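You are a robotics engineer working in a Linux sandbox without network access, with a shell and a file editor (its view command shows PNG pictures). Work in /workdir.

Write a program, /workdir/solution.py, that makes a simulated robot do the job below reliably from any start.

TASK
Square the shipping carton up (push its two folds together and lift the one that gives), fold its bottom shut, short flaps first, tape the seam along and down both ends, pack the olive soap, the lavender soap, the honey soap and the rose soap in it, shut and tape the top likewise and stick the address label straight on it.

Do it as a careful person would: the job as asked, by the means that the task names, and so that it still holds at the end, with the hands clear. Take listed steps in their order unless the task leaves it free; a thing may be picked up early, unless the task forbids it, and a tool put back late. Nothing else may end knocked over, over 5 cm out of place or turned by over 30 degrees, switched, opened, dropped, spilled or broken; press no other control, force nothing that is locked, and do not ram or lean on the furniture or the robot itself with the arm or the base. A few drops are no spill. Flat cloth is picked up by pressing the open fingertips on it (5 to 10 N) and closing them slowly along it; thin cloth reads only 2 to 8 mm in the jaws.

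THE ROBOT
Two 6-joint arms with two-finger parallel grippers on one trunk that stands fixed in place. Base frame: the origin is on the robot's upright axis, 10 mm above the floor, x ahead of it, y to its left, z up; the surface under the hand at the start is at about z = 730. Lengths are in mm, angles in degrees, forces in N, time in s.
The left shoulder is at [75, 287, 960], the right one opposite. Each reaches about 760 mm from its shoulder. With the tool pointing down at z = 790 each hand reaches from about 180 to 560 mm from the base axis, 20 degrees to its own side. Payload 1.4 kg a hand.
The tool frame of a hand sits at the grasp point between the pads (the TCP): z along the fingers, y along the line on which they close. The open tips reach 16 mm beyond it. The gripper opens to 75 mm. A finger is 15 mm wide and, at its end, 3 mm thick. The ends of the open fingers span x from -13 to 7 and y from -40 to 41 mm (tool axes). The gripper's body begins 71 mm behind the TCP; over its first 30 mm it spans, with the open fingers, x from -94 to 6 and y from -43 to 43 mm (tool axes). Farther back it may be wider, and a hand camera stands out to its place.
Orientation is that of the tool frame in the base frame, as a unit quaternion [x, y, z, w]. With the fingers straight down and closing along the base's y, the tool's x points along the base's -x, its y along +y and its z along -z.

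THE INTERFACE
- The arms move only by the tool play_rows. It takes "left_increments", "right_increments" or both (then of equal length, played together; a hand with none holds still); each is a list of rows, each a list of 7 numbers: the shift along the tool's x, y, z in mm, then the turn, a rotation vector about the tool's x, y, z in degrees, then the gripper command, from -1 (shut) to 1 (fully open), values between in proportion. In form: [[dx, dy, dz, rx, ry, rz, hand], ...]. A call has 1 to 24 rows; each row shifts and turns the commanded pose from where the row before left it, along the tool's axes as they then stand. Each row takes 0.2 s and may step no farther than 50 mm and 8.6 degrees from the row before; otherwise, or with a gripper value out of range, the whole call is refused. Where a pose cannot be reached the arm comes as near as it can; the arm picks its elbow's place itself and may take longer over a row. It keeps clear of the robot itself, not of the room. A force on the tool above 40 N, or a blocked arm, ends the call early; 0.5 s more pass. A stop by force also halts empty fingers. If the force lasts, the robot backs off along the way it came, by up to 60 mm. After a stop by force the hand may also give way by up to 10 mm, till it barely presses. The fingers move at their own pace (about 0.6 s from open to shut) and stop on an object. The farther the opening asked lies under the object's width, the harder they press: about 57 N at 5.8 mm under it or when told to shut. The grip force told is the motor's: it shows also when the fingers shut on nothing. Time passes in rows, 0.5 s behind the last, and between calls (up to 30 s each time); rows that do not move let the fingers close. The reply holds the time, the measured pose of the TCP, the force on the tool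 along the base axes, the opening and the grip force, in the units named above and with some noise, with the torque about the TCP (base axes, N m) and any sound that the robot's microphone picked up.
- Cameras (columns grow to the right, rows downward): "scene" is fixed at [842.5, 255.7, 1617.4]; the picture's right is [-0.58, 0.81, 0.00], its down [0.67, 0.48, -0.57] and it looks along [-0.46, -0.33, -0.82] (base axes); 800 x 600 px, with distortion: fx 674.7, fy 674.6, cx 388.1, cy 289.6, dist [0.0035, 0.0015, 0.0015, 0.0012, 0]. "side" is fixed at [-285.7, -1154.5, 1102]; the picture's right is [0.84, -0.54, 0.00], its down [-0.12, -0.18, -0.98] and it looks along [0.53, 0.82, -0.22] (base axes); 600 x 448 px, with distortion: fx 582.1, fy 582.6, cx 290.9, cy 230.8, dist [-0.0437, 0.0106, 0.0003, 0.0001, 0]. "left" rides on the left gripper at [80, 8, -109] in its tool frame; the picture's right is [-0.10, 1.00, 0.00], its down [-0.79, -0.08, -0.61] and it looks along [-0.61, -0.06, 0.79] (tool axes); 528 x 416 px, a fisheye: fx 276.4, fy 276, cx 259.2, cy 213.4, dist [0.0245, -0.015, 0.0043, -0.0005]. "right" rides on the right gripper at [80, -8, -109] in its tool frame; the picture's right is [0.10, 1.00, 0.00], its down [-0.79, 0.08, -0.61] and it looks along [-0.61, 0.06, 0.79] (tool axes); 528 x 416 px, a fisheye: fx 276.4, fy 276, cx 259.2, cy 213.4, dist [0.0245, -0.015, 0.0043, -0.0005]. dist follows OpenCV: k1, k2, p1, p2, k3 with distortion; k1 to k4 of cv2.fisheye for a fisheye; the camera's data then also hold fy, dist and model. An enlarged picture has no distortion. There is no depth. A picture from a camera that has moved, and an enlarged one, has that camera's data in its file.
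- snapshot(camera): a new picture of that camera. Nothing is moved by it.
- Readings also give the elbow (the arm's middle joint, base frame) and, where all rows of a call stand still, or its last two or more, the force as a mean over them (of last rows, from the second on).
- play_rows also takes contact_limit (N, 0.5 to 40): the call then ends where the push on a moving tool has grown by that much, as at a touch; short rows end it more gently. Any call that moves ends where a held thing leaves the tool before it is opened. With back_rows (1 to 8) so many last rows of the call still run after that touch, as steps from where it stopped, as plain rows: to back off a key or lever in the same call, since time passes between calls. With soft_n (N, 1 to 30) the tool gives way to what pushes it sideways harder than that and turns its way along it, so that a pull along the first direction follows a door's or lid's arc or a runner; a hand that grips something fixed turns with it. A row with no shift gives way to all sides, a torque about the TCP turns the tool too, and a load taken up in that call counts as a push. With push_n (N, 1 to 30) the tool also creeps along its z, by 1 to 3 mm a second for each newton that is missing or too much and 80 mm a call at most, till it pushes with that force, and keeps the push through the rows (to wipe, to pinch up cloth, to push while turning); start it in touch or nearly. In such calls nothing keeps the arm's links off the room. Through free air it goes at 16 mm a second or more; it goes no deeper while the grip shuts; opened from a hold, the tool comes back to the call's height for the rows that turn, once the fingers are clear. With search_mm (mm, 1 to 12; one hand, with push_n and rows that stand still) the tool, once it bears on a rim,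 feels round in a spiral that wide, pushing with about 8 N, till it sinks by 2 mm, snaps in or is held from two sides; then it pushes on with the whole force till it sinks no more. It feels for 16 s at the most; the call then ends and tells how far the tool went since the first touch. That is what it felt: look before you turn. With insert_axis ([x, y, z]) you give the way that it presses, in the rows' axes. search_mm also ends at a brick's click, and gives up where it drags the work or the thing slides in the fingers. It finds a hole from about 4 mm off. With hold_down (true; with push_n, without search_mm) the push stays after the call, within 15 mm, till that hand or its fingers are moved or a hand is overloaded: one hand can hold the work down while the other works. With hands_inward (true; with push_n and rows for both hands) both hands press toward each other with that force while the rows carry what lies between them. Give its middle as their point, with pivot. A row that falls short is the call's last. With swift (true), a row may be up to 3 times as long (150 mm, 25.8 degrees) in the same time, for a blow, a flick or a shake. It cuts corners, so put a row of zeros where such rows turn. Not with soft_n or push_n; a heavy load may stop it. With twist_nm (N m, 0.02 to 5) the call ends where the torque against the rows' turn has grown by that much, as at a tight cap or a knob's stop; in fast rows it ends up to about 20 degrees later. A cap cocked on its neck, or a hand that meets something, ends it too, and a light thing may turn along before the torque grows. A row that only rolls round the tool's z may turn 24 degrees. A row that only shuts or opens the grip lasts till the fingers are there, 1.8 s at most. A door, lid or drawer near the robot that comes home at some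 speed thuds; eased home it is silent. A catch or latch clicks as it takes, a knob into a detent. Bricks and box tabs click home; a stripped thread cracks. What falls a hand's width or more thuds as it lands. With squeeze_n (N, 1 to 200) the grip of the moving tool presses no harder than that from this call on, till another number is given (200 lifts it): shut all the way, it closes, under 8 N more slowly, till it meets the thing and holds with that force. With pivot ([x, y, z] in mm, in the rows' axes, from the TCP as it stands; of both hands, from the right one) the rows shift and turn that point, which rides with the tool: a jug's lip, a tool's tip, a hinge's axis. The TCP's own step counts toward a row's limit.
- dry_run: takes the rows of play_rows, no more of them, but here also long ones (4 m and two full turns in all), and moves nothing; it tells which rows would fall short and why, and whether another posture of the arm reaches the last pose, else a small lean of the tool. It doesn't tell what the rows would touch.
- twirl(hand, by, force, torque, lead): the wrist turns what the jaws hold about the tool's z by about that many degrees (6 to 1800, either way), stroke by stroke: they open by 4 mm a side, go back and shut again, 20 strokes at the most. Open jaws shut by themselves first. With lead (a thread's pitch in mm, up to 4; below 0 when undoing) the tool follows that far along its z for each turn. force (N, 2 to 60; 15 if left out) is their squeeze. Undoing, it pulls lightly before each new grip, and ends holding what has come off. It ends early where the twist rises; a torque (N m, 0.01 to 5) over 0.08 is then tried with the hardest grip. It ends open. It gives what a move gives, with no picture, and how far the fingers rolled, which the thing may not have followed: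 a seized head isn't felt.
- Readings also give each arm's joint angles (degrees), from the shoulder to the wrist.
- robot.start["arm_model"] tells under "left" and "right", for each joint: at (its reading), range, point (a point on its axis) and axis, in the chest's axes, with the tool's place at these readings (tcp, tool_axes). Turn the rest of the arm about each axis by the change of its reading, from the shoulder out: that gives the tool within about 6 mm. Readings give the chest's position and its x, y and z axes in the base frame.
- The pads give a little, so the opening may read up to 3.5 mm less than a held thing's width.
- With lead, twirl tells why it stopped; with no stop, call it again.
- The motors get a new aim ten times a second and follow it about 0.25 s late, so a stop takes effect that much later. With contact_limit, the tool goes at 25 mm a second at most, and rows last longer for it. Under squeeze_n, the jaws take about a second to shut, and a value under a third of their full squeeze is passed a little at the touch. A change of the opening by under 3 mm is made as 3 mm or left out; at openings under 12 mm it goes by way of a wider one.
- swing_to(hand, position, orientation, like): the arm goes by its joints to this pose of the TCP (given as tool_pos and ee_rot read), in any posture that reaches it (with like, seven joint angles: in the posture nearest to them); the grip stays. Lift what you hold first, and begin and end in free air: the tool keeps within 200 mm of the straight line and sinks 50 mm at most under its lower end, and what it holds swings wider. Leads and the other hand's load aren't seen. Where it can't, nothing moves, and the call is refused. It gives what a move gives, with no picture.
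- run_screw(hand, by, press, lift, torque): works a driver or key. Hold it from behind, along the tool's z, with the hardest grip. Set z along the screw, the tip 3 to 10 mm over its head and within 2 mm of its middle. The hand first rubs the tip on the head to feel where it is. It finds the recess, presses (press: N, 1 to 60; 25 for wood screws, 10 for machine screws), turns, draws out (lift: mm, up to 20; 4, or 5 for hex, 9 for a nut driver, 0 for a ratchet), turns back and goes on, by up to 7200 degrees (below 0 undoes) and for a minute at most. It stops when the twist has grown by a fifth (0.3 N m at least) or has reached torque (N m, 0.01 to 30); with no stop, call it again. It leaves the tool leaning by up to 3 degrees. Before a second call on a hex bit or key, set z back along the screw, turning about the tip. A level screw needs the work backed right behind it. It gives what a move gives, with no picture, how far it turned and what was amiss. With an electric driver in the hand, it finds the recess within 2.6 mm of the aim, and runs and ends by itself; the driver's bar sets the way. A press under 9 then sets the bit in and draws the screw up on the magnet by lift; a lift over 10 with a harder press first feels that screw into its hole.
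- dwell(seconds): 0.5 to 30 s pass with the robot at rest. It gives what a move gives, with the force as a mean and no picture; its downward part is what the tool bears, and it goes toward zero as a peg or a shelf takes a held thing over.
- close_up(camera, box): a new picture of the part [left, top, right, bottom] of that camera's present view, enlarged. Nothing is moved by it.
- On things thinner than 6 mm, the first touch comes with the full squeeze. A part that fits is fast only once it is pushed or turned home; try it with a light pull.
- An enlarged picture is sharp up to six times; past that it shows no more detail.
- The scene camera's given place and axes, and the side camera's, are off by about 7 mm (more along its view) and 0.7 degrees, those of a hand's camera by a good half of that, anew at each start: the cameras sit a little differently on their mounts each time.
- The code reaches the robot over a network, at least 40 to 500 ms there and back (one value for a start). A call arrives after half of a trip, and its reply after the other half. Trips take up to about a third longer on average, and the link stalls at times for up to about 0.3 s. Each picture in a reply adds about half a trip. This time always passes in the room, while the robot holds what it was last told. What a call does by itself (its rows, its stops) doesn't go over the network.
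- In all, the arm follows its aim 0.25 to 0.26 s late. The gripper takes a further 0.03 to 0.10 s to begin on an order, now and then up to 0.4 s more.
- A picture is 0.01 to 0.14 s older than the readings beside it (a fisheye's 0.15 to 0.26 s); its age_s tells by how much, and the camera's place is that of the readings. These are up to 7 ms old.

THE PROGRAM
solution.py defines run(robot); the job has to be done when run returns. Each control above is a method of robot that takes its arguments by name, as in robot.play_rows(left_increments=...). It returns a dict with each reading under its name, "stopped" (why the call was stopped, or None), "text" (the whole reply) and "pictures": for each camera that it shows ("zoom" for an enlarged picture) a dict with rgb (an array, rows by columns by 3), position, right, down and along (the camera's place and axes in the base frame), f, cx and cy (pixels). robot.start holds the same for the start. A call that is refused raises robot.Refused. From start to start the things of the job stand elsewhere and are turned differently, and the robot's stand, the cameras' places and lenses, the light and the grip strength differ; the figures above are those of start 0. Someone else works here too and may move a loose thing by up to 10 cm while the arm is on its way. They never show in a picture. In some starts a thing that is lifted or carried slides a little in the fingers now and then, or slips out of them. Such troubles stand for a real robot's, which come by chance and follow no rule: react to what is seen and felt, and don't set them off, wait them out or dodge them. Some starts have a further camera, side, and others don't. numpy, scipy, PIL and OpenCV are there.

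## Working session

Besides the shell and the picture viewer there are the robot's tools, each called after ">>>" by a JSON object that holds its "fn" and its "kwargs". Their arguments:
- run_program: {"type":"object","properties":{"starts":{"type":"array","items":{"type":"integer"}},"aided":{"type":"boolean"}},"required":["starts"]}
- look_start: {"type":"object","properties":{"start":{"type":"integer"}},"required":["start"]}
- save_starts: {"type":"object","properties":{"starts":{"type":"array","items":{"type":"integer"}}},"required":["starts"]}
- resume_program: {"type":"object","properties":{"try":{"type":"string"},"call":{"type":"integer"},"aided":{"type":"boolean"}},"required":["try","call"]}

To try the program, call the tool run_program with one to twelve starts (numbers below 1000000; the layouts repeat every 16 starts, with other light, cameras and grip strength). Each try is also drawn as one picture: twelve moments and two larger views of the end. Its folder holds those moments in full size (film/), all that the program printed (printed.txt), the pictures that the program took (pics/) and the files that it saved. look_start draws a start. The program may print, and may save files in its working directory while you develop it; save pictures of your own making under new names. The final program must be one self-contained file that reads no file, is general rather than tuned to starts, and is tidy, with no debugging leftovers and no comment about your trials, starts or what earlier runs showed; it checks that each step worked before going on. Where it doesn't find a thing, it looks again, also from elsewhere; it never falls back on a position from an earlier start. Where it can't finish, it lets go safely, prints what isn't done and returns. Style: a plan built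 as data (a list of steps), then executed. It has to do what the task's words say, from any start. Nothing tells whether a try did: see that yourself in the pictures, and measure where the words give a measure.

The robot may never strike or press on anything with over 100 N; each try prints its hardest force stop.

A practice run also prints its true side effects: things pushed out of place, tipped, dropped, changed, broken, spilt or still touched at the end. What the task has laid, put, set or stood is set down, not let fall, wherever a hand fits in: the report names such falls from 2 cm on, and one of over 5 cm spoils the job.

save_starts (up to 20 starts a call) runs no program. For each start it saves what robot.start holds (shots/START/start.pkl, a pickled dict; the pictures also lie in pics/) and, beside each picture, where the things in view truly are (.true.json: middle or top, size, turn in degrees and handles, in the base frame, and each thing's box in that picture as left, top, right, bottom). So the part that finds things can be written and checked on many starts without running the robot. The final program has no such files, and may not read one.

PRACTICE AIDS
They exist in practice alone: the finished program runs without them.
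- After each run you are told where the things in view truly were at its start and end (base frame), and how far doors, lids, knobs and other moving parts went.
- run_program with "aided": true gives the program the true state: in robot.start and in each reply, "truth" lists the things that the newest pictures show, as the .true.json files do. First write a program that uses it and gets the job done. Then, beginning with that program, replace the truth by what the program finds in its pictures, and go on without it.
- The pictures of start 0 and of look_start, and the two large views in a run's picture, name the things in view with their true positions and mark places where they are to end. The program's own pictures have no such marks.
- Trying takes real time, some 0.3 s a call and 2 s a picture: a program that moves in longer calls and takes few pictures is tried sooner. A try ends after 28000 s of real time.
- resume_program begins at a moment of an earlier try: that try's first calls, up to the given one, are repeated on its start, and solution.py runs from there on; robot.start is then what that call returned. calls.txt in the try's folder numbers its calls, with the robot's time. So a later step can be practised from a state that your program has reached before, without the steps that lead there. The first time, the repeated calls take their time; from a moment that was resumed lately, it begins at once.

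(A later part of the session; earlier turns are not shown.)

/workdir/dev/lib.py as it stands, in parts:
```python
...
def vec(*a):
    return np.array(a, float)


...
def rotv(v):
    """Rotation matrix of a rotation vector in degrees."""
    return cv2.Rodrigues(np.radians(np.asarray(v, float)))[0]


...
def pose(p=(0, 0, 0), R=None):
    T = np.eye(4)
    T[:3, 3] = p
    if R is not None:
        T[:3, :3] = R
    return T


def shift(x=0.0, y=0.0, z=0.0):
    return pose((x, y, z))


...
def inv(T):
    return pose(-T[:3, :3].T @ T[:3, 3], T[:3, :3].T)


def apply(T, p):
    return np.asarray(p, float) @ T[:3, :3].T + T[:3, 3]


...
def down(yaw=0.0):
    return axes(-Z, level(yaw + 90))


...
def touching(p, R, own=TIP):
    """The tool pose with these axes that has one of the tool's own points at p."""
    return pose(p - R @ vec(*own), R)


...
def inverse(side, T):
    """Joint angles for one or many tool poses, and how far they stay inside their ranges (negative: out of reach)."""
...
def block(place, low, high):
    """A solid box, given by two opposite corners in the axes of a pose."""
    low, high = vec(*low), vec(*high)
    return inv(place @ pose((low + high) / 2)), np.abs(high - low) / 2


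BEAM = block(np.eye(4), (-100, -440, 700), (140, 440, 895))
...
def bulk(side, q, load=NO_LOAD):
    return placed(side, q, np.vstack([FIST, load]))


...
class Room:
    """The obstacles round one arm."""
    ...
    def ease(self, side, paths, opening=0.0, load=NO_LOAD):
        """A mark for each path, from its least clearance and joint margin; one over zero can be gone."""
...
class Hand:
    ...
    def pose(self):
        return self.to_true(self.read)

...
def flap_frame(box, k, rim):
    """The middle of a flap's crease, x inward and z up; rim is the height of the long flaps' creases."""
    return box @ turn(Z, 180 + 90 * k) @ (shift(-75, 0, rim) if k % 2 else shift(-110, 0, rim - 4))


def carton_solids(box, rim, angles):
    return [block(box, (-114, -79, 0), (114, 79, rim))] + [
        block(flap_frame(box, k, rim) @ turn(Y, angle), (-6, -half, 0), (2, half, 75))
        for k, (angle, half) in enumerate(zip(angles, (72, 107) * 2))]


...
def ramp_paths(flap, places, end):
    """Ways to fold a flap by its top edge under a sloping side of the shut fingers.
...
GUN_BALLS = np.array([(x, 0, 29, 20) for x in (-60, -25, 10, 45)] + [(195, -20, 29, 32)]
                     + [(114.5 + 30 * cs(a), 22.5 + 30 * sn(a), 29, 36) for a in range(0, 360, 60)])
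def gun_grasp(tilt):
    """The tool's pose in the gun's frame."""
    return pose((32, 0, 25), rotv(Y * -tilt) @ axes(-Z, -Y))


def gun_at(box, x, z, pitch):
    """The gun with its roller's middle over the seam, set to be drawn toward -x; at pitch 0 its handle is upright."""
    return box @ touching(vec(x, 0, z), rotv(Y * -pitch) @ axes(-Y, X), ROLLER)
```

View /workdir/dev/m.png

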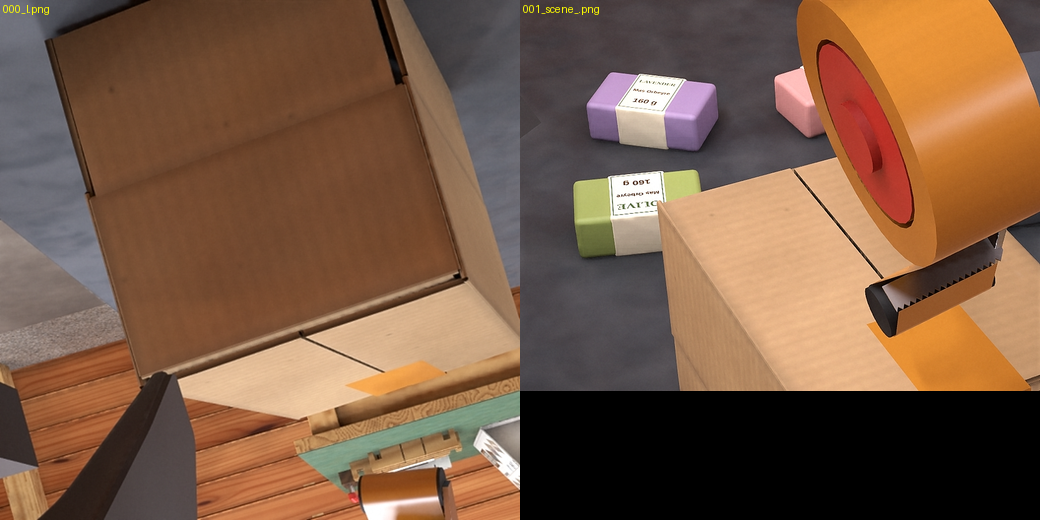

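```bash
cd /workdir && cat > dev/t1.py <<'E'
import sys,time; sys.path.insert(0,'dev')
from u import *
w=126.5
AT=np.array([rotv(Z*way)@rotv(Y*-tilt)@rotv(Z*roll)@down() for tilt in (45,55,62,70) for way in range(-70,1,10) for roll in range(0,360,30)])
for H in (166.5,91):
 top=H+4
 for yaw in (-75,-60,-45):
  for x in (400,450):
   row=[]
   for y in (-200,-140,-80,-20):
    B=pose((x,y,738),rotv(Z*yaw)); g=gun_grasp(15); load=np.c_[apply(inv(g),GUN_BALLS[:,:3]),GUN_BALLS[:,3]]
    at=lambda x,z,p: gun_at(B,x,top+z,p)@g
    E=[at(-114,13,52),at(-w,-50,52),at(-w-30,-60,20)]; mg=inverse('right',np.array(E+[at(w,-55,-15),at(110,12,0)]))[1].min()
    Q=np.array([[B@touching(vec(px,58,top),A)] for A in AT for px in (-85,-50)])
    ms=[]
    for e in E:
        G=e@inv(g); S=[BEAM,block(B,(-114,-79,0),(114,79,H-25)),block(G,(-74,-12,13),(55,12,45)),block(G,(55,-50,0),(234,78,55))]
        ms.append(Room(738,S,bulk('right',inverse('right',e)[0])).ease('left',Q))
    m=np.min(ms,0); T=inv(B)@Q[m.argmax(),0]
    row.append(f'{mg:3.0f} {m.max():3.0f} n{(m>10).sum():2d} z{(T[:3,2]*10).round().astype(int)} x{(T[:3,0]*10).round().astype(int)}')
   print(H,yaw,x,*row,sep=' | ')
E
python3 dev/t1.py
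```

```text
166.5 | -75 | 400 |  20   1 n 0 z[ 9 -3 -3] x[ 1 -6  8] |  18  -0 n 0 z[ 7 -6 -3] x[5 2 8] |  17  -0 n 0 z[ 7 -6 -5] x[-6 -1 -8] |  -0  -0 n 0 z[ 8 -4 -5] x[-1  6 -8]
166.5 | -75 | 450 |  27  -1 n 0 z[ 7  0 -7] x[ 6 -5  6] |  24  -1 n 0 z[ 7 -2 -7] x[ 7 -2  7] |  22  -0 n 0 z[ 8 -5 -3] x[ 0  6 -8] |  -3  -0 n 0 z[ 7 -4 -6] x[-2  7 -7]
166.5 | -60 | 400 |  28  25 n101 z[ 7 -6 -5] x[-7 -5 -4] |  26  25 n57 z[ 7 -6 -5] x[-7 -5 -4] |  25  24 n14 z[ 7 -4 -6] x[-7 -2 -7] |  24   5 n 0 z[ 8 -5 -3] x[-3  2 -9]
166.5 | -60 | 450 |  32  25 n48 z[ 7 -6 -3] x[-7 -6 -5] |  33  22 n29 z[ 7 -6 -3] x[-5 -2 -8] |  31   7 n 0 z[ 8 -4 -5] x[-6 -2 -8] |  30  -0 n 0 z[ 7 -6 -5] x[6 1 8]
166.5 | -45 | 400 |  21  26 n193 z[ 5 -5 -7] x[-9 -3 -4] |  27  26 n211 z[ 4 -6 -7] x[-9 -1 -4] |  34  27 n227 z[ 4 -6 -7] x[-9 -1 -4] |  34  26 n170 z[ 5 -5 -7] x[-8  0 -6]
166.5 | -45 | 450 |  22  26 n143 z[ 5 -8 -3] x[-9 -5  0] |  29  26 n166 z[ 5 -5 -7] x[-9 -3 -4] |  35  26 n177 z[ 5 -5 -7] x[-9 -3 -4] |  41  26 n82 z[ 5 -5 -7] x[-8  0 -6]
91 | -75 | 400 |  20  10 n 0 z[ 8 -3 -6] x[-6 -3 -7] |  18   6 n 0 z[ 8 -5 -3] x[-3  2 -9] |  17  -0 n 0 z[ 5 -5 -7] x[ 5 -5  7] |  12  -0 n 0 z[ 5 -5 -7] x[ 0 -8  6]
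91 | -75 | 450 |  27  -0 n 0 z[ 8 -5 -3] x[-3 -8  5] |  24  -0 n 0 z[ 6 -4 -7] x[-6  4 -7] |  22  -0 n 0 z[ 8 -5 -3] x[ 0  6 -8] |   8  -0 n 0 z[ 6 -4 -7] x[-7 -6 -4]
91 | -60 | 400 |  23  26 n112 z[ 5 -5 -7] x[-8  0 -6] |  26  26 n107 z[ 5 -5 -7] x[-8  0 -6] |  25  25 n56 z[ 5 -5 -7] x[ 5 -5  7] |  24   5 n 0 z[ 8 -5 -3] x[-5 -3 -8]
91 | -60 | 450 |  27  25 n60 z[ 7 -6 -5] x[-7 -5 -4] |  33  25 n48 z[ 6 -5 -6] x[-7 -1 -7] |  31  25 n23 z[ 7 -4 -6] x[-7 -2 -7] |  30  13 n 3 z[ 6 -4 -7] x[ 6 -4  7]
91 | -45 | 400 |  10  26 n203 z[ 5 -5 -7] x[-9 -3 -4] |  20  27 n218 z[ 4 -6 -7] x[-9 -1 -4] |  31  27 n227 z[ 2 -7 -7] x[-9  0 -4] |  34  26 n209 z[ 5 -5 -7] x[-9 -3 -4]
91 | -45 | 450 |  14  26 n157 z[ 5 -8 -3] x[-9 -5  0] |  24  26 n182 z[ 5 -5 -7] x[-9 -3 -4] |  34  26 n204 z[ 5 -5 -7] x[-9 -3 -4] |  41  26 n158 z[ 5 -5 -7] x[-9 -3 -4]
```

```bash
cd /workdir
cat > dev/t1.py <<'E'
import sys,time; sys.path.insert(0,'dev')
from lib import *
t=time.time()
R0=ramp_paths(np.eye(4),(-15,0,15),118); R1=ramp_paths(np.eye(4),(0,),90)
def wedges(box,rim,across):
    poses=[]
    for roll in (-12,-6,0,6,12,18,24):
        for skew in (-24,-16,-8,0,8,16):
            R=rotv(Z*skew)@rotv(X*roll)@rotv(Y*33)@down(); tip,heel=R@(-6,0,16),R@(-94,0,-52)
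            poses+=[box@pose(vec(0,y,rim-2)-(*(tip+heel)[:2]/2,heel[2]),R) for y in across]
    return np.array(poses)
for H in (166.5,91):
  for yaw in (-60,-50):
    print('H',H,'yaw',yaw,' cols: k0 R, k2 R | wedge, near L, far R | wedge, far L, near R ;y=-220,-160,-100')
    for x in (380,420,460):
      row=[]
      for y in (-220,-160,-100):
        B=pose((x,y,738),rotv(Z*yaw)); S=carton_solids(B,H,[0]*4); o=[]; F=[flap_frame(B,k,H) for k in range(4)]
        o.append(Room(738,[BEAM,S[2],S[3],S[4]]).ease('right',F[0]@R0).max())
        o.append(Room(738,[BEAM,S[2],S[4],block(B,(60,-79,0),(114,79,H-4))]).ease('right',F[2]@R0).max())
        for k,s in ((3,1),(1,-1)):
            A=[90,-8,90,-8]; A[k]=45; S=carton_solids(B,H,A)
            W=wedges(B,H,s*vec(15,20,25,30,35,40)); m=Room(738,[BEAM,S[2],S[4]]).ease('right',np.stack([W,shift(0,0,80)@W],1)); o.append(m.max()); W=W[m.argmax()]
            o.append(Room(738,[BEAM,S[5-k],block(B,(-114,-79,0),(114,79,H-25))],bulk('right',inverse('right',W)[0])).ease('left',(F[k]@shift(0,s*80,0)@R1)[:,:7]).max())
            o.append(Room(738,[BEAM,block(B,(-114,-79,0),(114,79,H-25))]).ease('right',F[4-k]@shift(0,s*50,0)@R1).max())
        row.append('{:3.0f} {:3.0f} |{:3.0f} {:3.0f} {:3.0f} |{:3.0f} {:3.0f} {:3.0f}'.format(*o))
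      print(x,' || '.join(row))
E
python3 dev/t1.py
```

```text
H 166.5 yaw -60  cols: k0 R, k2 R | wedge, near L, far R | wedge, far L, near R ;y=-220,-160,-100
380  17  17 |  6  21  27 |  6  19  27 ||  23  17 |  6  21  27 |  7  19  27 ||  24  17 |  7  21  27 |  7  19  26
420  17  17 |  6  21  27 |  5  19  27 ||  20  17 |  6  21  27 |  7  19  27 ||  24  17 |  6  21  27 |  7  19  26
460  17  16 |  6  21  27 |  4  20  27 ||  17  16 |  6  21  27 |  5  19  27 ||  24  16 |  6  21  27 |  6  19  26
H 166.5 yaw -50  cols: k0 R, k2 R | wedge, near L, far R | wedge, far L, near R ;y=-220,-160,-100
380  16  17 |  6   8  27 |  4  14  27 ||  17  17 |  6  21  27 |  6  19  27 ||  21  17 |  6  21  27 |  7  19  27
420  15  16 |  6   8  27 |  2  16  27 ||  17  17 |  6  21  27 |  4  20  27 ||  17  17 |  6  21  27 |  6  19  27
460  14  16 |  4  15  27 |  2  16  27 ||  17  16 |  4  20  27 |  2  16  27 ||  15  16 |  6  21  27 |  4  20  27
H 91 yaw -60  cols: k0 R, k2 R | wedge, near L, far R | wedge, far L, near R ;y=-220,-160,-100
380  17  17 |  7  15  27 |  7  19  27 ||  23  17 |  7  15  27 |  7  19  27 ||  24  17 |  7  15  27 |  7  19  27
420  17  17 |  7  15  27 |  7  19  27 ||  20  17 |  7  15  27 |  7  19  27 ||  25  17 |  7  15  27 |  7  19  27
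460  17  17 |  6  21  27 |  7  19  27 ||  19  17 |  7  21  27 |  7  19  27 ||  26  17 |  7  21  27 |  7  19  27
H 91 yaw -50  cols: k0 R, k2 R | wedge, near L, far R | wedge, far L, near R ;y=-220,-160,-100
380  16  17 |  7  11  27 |  7  19  27 ||  17  17 |  7  11  27 |  7  19  27 ||  21  17 |  7  12  27 |  7  19  27
420  15  17 |  6  14  27 |  7  19  27 ||  17  17 |  7  14  27 |  7  19  27 ||  19  17 |  7  15  27 |  7  19  27
460  14  17 |  6  21  27 |  6  19  27 ||  17  17 |  6  21  27 |  7  19  27 ||  17  17 |  6  21  27 |  7  19  27
```

```bash
cd /workdir && cat src/c_cal.py; cat dev/fake.py
```

```text
# ---------------------------------------------------------------- self-calibration

SURVEY_JOINTS = [  # the right arm's; the left one mirrors them
    (-5, -12, 118, 72, 0, 0), (-30, 5, 95, 70, 25, -45), (-28, 20, 85, 70, 35, -95), (-5, 22, 95, 35, 0, -60),
    (22, 5, 125, 5, -5, -15), (28, -18, 150, -15, -35, 20), (15, -25, 130, 20, -45, 60), (20, 12, 90, 60, -40, 95),
    (25, 20, 90, 68, -10, 50), (10, -10, 125, 60, 25, 10), (-15, -20, 150, 5, 45, -30), (0, -25, 120, 50, 10, 0),
]


def survey_pose(side, q):
    return forward(side, vec(*q) * (1 if side == "right" else vec(-1, 1, 1, 1, -1, -1)))


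def own_hand_mask(view, mount):
    """Pixels of a hand camera that are not taken up by that hand."""
    mask = np.full(view.rgb.shape[:2], 255, np.uint8)
    tool = view.place @ inv(mount)
    blocks = [[(x, y, z) for x, z in ((10, -66), (-100, -66), (10, -105), (-100, -105), (-5, -200), (-90, -200))
               for y in (a, a + 20)] for a in range(-90, 90, 20)]
    for s in (-1, 1):
        blocks.append([(x, s * y, z) for x, y, z in ((10, 33, 22), (10, 45, 22), (-16, 33, 22), (-16, 45, 22),
                                                     (0, 33, -75), (0, 85, -75), (-85, 33, -75), (-85, 85, -75))])
    for block in blocks:
        cv2.fillConvexPoly(mask, cv2.convexHull(view.project(apply(tool, block)).astype(np.int32)), 0)
    v, u = np.indices(mask.shape)
    mask[np.hypot(u - view.centre[0], v - view.centre[1]) > 1.05 * view.focal[0]] = 0
    return mask


def features(view, mount):
    grey = cv2.cvtColor(view.rgb, cv2.COLOR_RGB2GRAY)
    points, marks = cv2.SIFT_create(1500, contrastThreshold=0.02).detectAndCompute(grey, own_hand_mask(view, mount))
    if len(points) < 2:
        return np.zeros((2, 3)), np.zeros((2, 128), np.float32)
    return view.own_rays(np.array([p.pt for p in points]) - 0.25), np.sqrt(marks / marks.sum(1, keepdims=True))


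def match(first, second):
    likeness = first[1] @ second[1].T
    rows = np.arange(len(likeness))
    best = likeness.argmax(1)
    mutual = likeness.argmax(0)[best] == rows
    top = likeness[rows, best]
    likeness[rows, best] = 0
    good = mutual & (1 - top < 0.5 * (1 - likeness.max(1)))
    return first[0][good], second[0][best[good]]


def grid(xs, ys, z):
    return np.stack([*np.meshgrid(xs, ys, indexing="ij"), np.full((len(xs), len(ys)), float(z))], axis=-1)


def peak(scores):
    """Place of the highest score, to a fraction of a cell; None if it lies on the border."""
    i, j = np.unravel_index(scores.argmax(), scores.shape)
    if not (0 < i < scores.shape[0] - 1 and 0 < j < scores.shape[1] - 1):
        return None
    fine = [(a - c) / (2 * (a - 2 * b + c) - 1e-9) for a, b, c in (scores[i - 1:i + 2, j], scores[i, j - 1:j + 2])]
    return vec(i, j) + fine


def table_matches(rig, views, height):
    """Patches of the bare table's mottling that two views have in common."""
    cell, half, reach = 2.5, 10, 8
    points = grid(np.arange(120, 900, cell), np.arange(-850, 650, cell), height)
    spots = [(i, j) for i in range(20, len(points) - 20, 14) for j in range(20, points.shape[1] - 20, 14)]
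    grains, bare = [], []
    for view in views:
        rgb = view.sample(points).astype(np.float32)
        light = np.log(rgb.sum(2) + 15)
        grain = cv2.GaussianBlur(light, (0, 0), 0.8) - cv2.GaussianBlur(light, (0, 0), 3)
        away = points - view.place[:3, 3]
        plain = ((view.sample(points, own_hand_mask(view, rig[view.side].mount)) == 255) & (np.abs(grain) < 0.08)
                 & (rgb[..., 0] < 1.25 * rgb[..., 2]) & (np.hypot(away[..., 0], away[..., 1]) < -1.6 * away[..., 2]))
        grains.append(grain * plain)
        bare.append(cv2.erode(plain.astype(np.uint8), np.ones((2 * half + 5,) * 2)))
    found = []
    for i, j in spots:
        seeing = [k for k in range(len(views)) if bare[k][i, j]]
        seeing.sort(key=lambda k: np.linalg.norm(views[k].place[:3, 3] - points[i, j]))
        for n, b in enumerate(seeing[1:]):
            a, wide = seeing[n // 2], half + reach
            scores = cv2.matchTemplate(grains[b][i - wide:i + wide + 1, j - wide:j + wide + 1],
                                       grains[a][i - half:i + half + 1, j - half:j + half + 1], cv2.TM_CCOEFF_NORMED)
            at = peak(scores)
            if at is not None and scores.max() > 0.55:
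                ends = (points[i, j], points[i, j] + cell * np.append(at - reach, 0))
                found.append((a, b, *(unit(apply(inv(views[k].place), p))[None] for k, p in zip((a, b), ends))))
    return found


def stack_matches(pairs):
    first, second = (np.concatenate([np.full(len(p[2]), p[k]) for p in pairs]) for k in (0, 1))
    return first, second, np.concatenate([p[2] for p in pairs]), np.concatenate([p[3] for p in pairs])


def ray_misses(places, others, matches, height):
    """By how many pixels matched rays fail to meet: anywhere, or on the level of the given height."""
    A, B = places[matches[0]], others[matches[1]]
    a, b = np.einsum("nij,nj->ni", A[:, :3, :3], matches[2]), np.einsum("nij,nj->ni", B[:, :3, :3], matches[3])
    base = A[:, :3, 3] - B[:, :3, 3]
    if height is None:
        na, nb = np.cross(base, a), np.cross(base, b)
        return (276 * (na * b).sum(1) / np.sqrt((na**2).sum(1) + (nb**2).sum(1) + 1e-9))[:, None]
    la, lb = (height - A[:, 2, 3:]) / a[:, 2:], (height - B[:, 2, 3:]) / b[:, 2:]
    return 276 * (base + a * la - b * lb)[:, :2] / np.hypot(la, lb)


def calibrate(rig, views, height):
    """Find the joints' zero errors, the cameras' seats and the table's height that make all pictures agree."""
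    found = [features(view, rig[view.side].mount) for view in views]
    pairs = [(i, j, *match(found[i], found[j])) for i in range(len(views)) for j in range(i)]
    sets = [(stack_matches([(i, j, a[::1 + len(a) // 60], b[::1 + len(a) // 60]) for i, j, a, b in pairs]), False)]
    n = len(views)
    arm = np.array([SIDES.index(view.side) for view in views])
    joints = [inverse(view.side, view.read)[0] for view in views]
    joints = [q + sag(view.side, q) for view, q in zip(views, joints)]
    # Unknowns: six zero errors and a seat for each arm, the play of the joints in each view, the table's height.
    spread = np.r_[np.tile([1.5, 0.7, 0.7, 2, 2, 2, 2.5, 2.5, 4, 0.4, 0.4, 0.4], 2), np.full(6 * n, 0.1), 30]
    prior = 1 / spread**2
    share = np.zeros((12 * n + 1, len(spread)))
    for k in range(n):
        share[12 * k:12 * k + 12, 12 * arm[k]:12 * arm[k] + 12] = np.eye(12)
        share[12 * k:12 * k + 6, 24 + 6 * k:30 + 6 * k] = np.eye(6)
    share[-1, -1] = 1

    def places(errors):
        return np.array([forward(view.side, q + e[:6]) @ rig[view.side].mount @ pose(e[6:9], rotv(e[9:]))
                         for view, q, e in zip(views, joints, errors)])

    def improve(x, scale):
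        errors = (share @ x)[:-1].reshape(n, 12)
        now, nudged = places(errors), [places(errors + 0.01 * d) for d in np.eye(12)]
        normal, pull = np.zeros((12 * n + 1,) * 2), np.zeros(12 * n + 1)
        for matches, on_table in sets:
            z = height + x[-1] if on_table else None
            miss = ray_misses(now, now, matches, z)
            moved = [ray_misses(P, now, matches, z) for P in nudged] + [ray_misses(now, P, matches, z) for P in nudged]
            moved.append(ray_misses(now, now, matches, z + 0.01) if on_table else miss)
            slopes = (np.stack(moved, axis=-1) - miss[..., None]) / 0.01
            weighted = slopes / (1 + (miss**2).sum(1) / scale**2)[:, None, None]
            pair = matches[0] * n + matches[1]
            for p in np.unique(pair):
                own = np.r_[12 * (p // n) + np.arange(12), 12 * (p % n) + np.arange(12), 12 * n]
                w = weighted[pair == p].reshape(-1, 25).T
                normal[np.ix_(own, own)] += w @ slopes[pair == p].reshape(-1, 25)
                pull[own] += w @ miss[pair == p].ravel()
        x = x - np.linalg.solve(share.T @ normal @ share + np.diag(prior), share.T @ pull + prior * x)
        for view, place in zip(views, places((share @ x)[:-1].reshape(n, 12))):
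            view.place = place
        return x

    x = np.zeros(len(spread))
    for scale in (20, 12, 8, 5, 3, 2, 1, 1):
        x = improve(x, scale)
    for scales in ((6, 3, 1.5, 1), (1, 0.7, 0.7)):
        sets[1:] = [(stack_matches(table_matches(rig, views, height + x[-1])), True)]
        for scale in scales:
            x = improve(x, scale)
    for side, values in zip(SIDES, x[:24].reshape(2, 12)):
        rig[side].offsets = values[:6]
        rig[side].mount_error = pose(values[6:9], rotv(values[9:]))
    now = np.array([view.place for view in views])
    return height + x[-1], len(sets[1][0][0]), np.median(np.abs(ray_misses(now, now, sets[1][0], height + x[-1])))


def survey(rig):
    for side in SIDES:
        rig[side].mount = inv(rig[side].read) @ camera_pose(rig.robot.snapshot(camera=side)["pictures"][side])
    views = []
    for q in SURVEY_JOINTS:
        rig.swing({side: survey_pose(side, q) for side in SIDES})
        rig.rest()
        for side in SIDES:
            view = rig.look(side)
            view.seat = inv(rig[side].read) @ view.read @ rig[side].mount
            views.append(view)
    for side in SIDES:
        own = [view for view in views if view.side == side]
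        seats = np.array([view.seat for view in own])
        mount = pose(seats[:, :3, 3].mean(0), Rotation.from_matrix(seats[:, :3, :3]).mean().as_matrix())
        for view in own:
            view.read = view.read @ rig[side].mount @ inv(mount)
        rig[side].mount = mount
    return views, calibrate(rig, views, 740)
"""offline dry run of solution.py: perfect tracking, no pictures.  usage: fake.py run/pkl"""
import os,sys,pickle; os.environ['OFFLINE']='1'; os.chdir('/tmp'); sys.path.insert(0,'/workdir')
import solution as S, numpy as np
class Fake:
    class Refused(Exception): pass
    def __init__(s,d):
        s.T={h:d['hands'][h]['aim'].copy() for h in S.SIDES}; s.w={h:d['hands'][h]['width'] for h in S.SIDES}; s.t=0; s.start=s.r()
    def r(s):
        o=dict(stopped=None,text='time_s',pictures={},time_s=s.t)
        for h in S.SIDES:
            o.update({h+'_joint angles':S.joints_told(h,S.inverse(h,s.T[h])[0]),h+'_tool_pos':s.T[h][:3,3].copy(),h+'_wrist_force':[0,0,0],h+'_moment':[0,0,0],h+'_gripper_width':s.w[h]})
        return o
    def play_rows(s,**k):
        for h in S.SIDES:
            for r in k.get(h+'_increments',[]):
                s.T[h]=s.T[h]@S.pose(r[:3],S.rotv(r[3:6])); s.w[h]=round((r[6]+1)*37.5,1); n=len(k[h+'_increments'])
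        s.t+=.2*n+.5; return s.r()
    def dwell(s,seconds): s.t+=seconds; return s.r()
S.Spy.zoom=lambda *a,**k:None; S.Spy.carton=lambda *a,**k:None; S.OFFLINE=True
f=Fake(pickle.load(open('/workdir/runs/'+sys.argv[1]+'.pkl','rb'))); S.run(f); print('robot s',round(f.t))
```

```bash
cd /workdir && ls -la . src dev
```

```text
.:
total 92
drwxr-xr-x  9 agent agent  4096 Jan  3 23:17 .
drwxr-xr-x 22 root  root   4096 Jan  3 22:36 ..
drwxr-xr-x  2 agent agent  4096 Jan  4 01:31 __pycache__
drwxr-xr-x  2 agent agent  4096 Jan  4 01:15 dev
drwxr-xr-x  2 agent agent  4096 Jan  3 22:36 pics
drwxr-xr-x 44 agent agent  4096 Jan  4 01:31 runs
drwxr-xr-x 18 agent agent  4096 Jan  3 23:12 shots
-rw-r--r--  1 agent agent 41847 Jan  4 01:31 solution.py
drwxr-xr-x  2 agent agent  4096 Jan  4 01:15 src
drwxr-xr-x  3 agent agent  4096 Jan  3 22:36 start0

dev:
total 11024
drwxr-xr-x 2 agent agent    4096 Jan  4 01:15 .
drwxr-xr-x 9 agent agent    4096 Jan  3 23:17 ..
-rw-r--r-- 1 agent agent 2439122 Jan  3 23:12 all0.png
-rw-r--r-- 1 agent agent 2404385 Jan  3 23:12 all1.png
-rw-r--r-- 1 agent agent    4282 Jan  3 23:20 ba.py
-rw-r--r-- 1 agent agent    1342 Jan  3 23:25 ba2.py
-rw-r--r-- 1 agent agent 4522621 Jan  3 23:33 ba3.pkl
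-rw-r--r-- 1 agent agent    2702 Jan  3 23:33 ba3.py
-rw-r--r-- 1 agent agent    1803 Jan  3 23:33 ba4.py
-rw-r--r-- 1 agent agent    3675 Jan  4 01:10 base.py
-rw-r--r-- 1 agent agent     522 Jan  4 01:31 exp.py
-rw-r--r-- 1 agent agent    2557 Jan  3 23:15 exp1.py
-rw-r--r-- 1 agent agent    1081 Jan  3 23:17 exp2.py
-rw-r--r-- 1 agent agent    2320 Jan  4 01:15 exp_close.py
-rw-r--r-- 1 agent agent    1311 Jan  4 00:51 exp_long.py
-rw-r--r-- 1 agent agent    1227 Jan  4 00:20 fake.py
-rw-r--r-- 1 agent agent    1255 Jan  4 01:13 help.py
-rwxr-xr-x 1 agent agent     291 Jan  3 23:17 last.sh
-rw-r--r-- 1 agent agent   36395 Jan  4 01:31 lib.py
-rw-r--r-- 1 agent agent  601220 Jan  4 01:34 m.png
-rw-r--r-- 1 agent agent 1182336 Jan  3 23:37 m2.png
-rw-r--r-- 1 agent agent     932 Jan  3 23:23 map.py
-rwxr-xr-x 1 agent agent     173 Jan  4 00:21 mk.sh
-rw-r--r-- 1 agent agent     594 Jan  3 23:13 mont.py
-rw-r--r-- 1 agent agent     431 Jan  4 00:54 t.py
-rw-r--r-- 1 agent agent    1689 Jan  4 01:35 t1.py
-rw-r--r-- 1 agent agent    1305 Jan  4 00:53 u.py

src:
total 60
drwxr-xr-x 2 agent agent 4096 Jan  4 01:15 .
drwxr-xr-x 9 agent agent 4096 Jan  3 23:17 ..
-rw-r--r-- 1 agent agent 5859 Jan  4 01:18 a_kin.py
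-rw-r--r-- 1 agent agent 6242 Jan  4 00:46 ab_room.py
-rw-r--r-- 1 agent agent 9194 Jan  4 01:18 b_rig.py
-rw-r--r-- 1 agent agent 9642 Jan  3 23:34 c_cal.py
-rw-r--r-- 1 agent agent 4698 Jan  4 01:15 f_flaps.py
-rw-r--r-- 1 agent agent  760 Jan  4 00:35 g_tape.py
```

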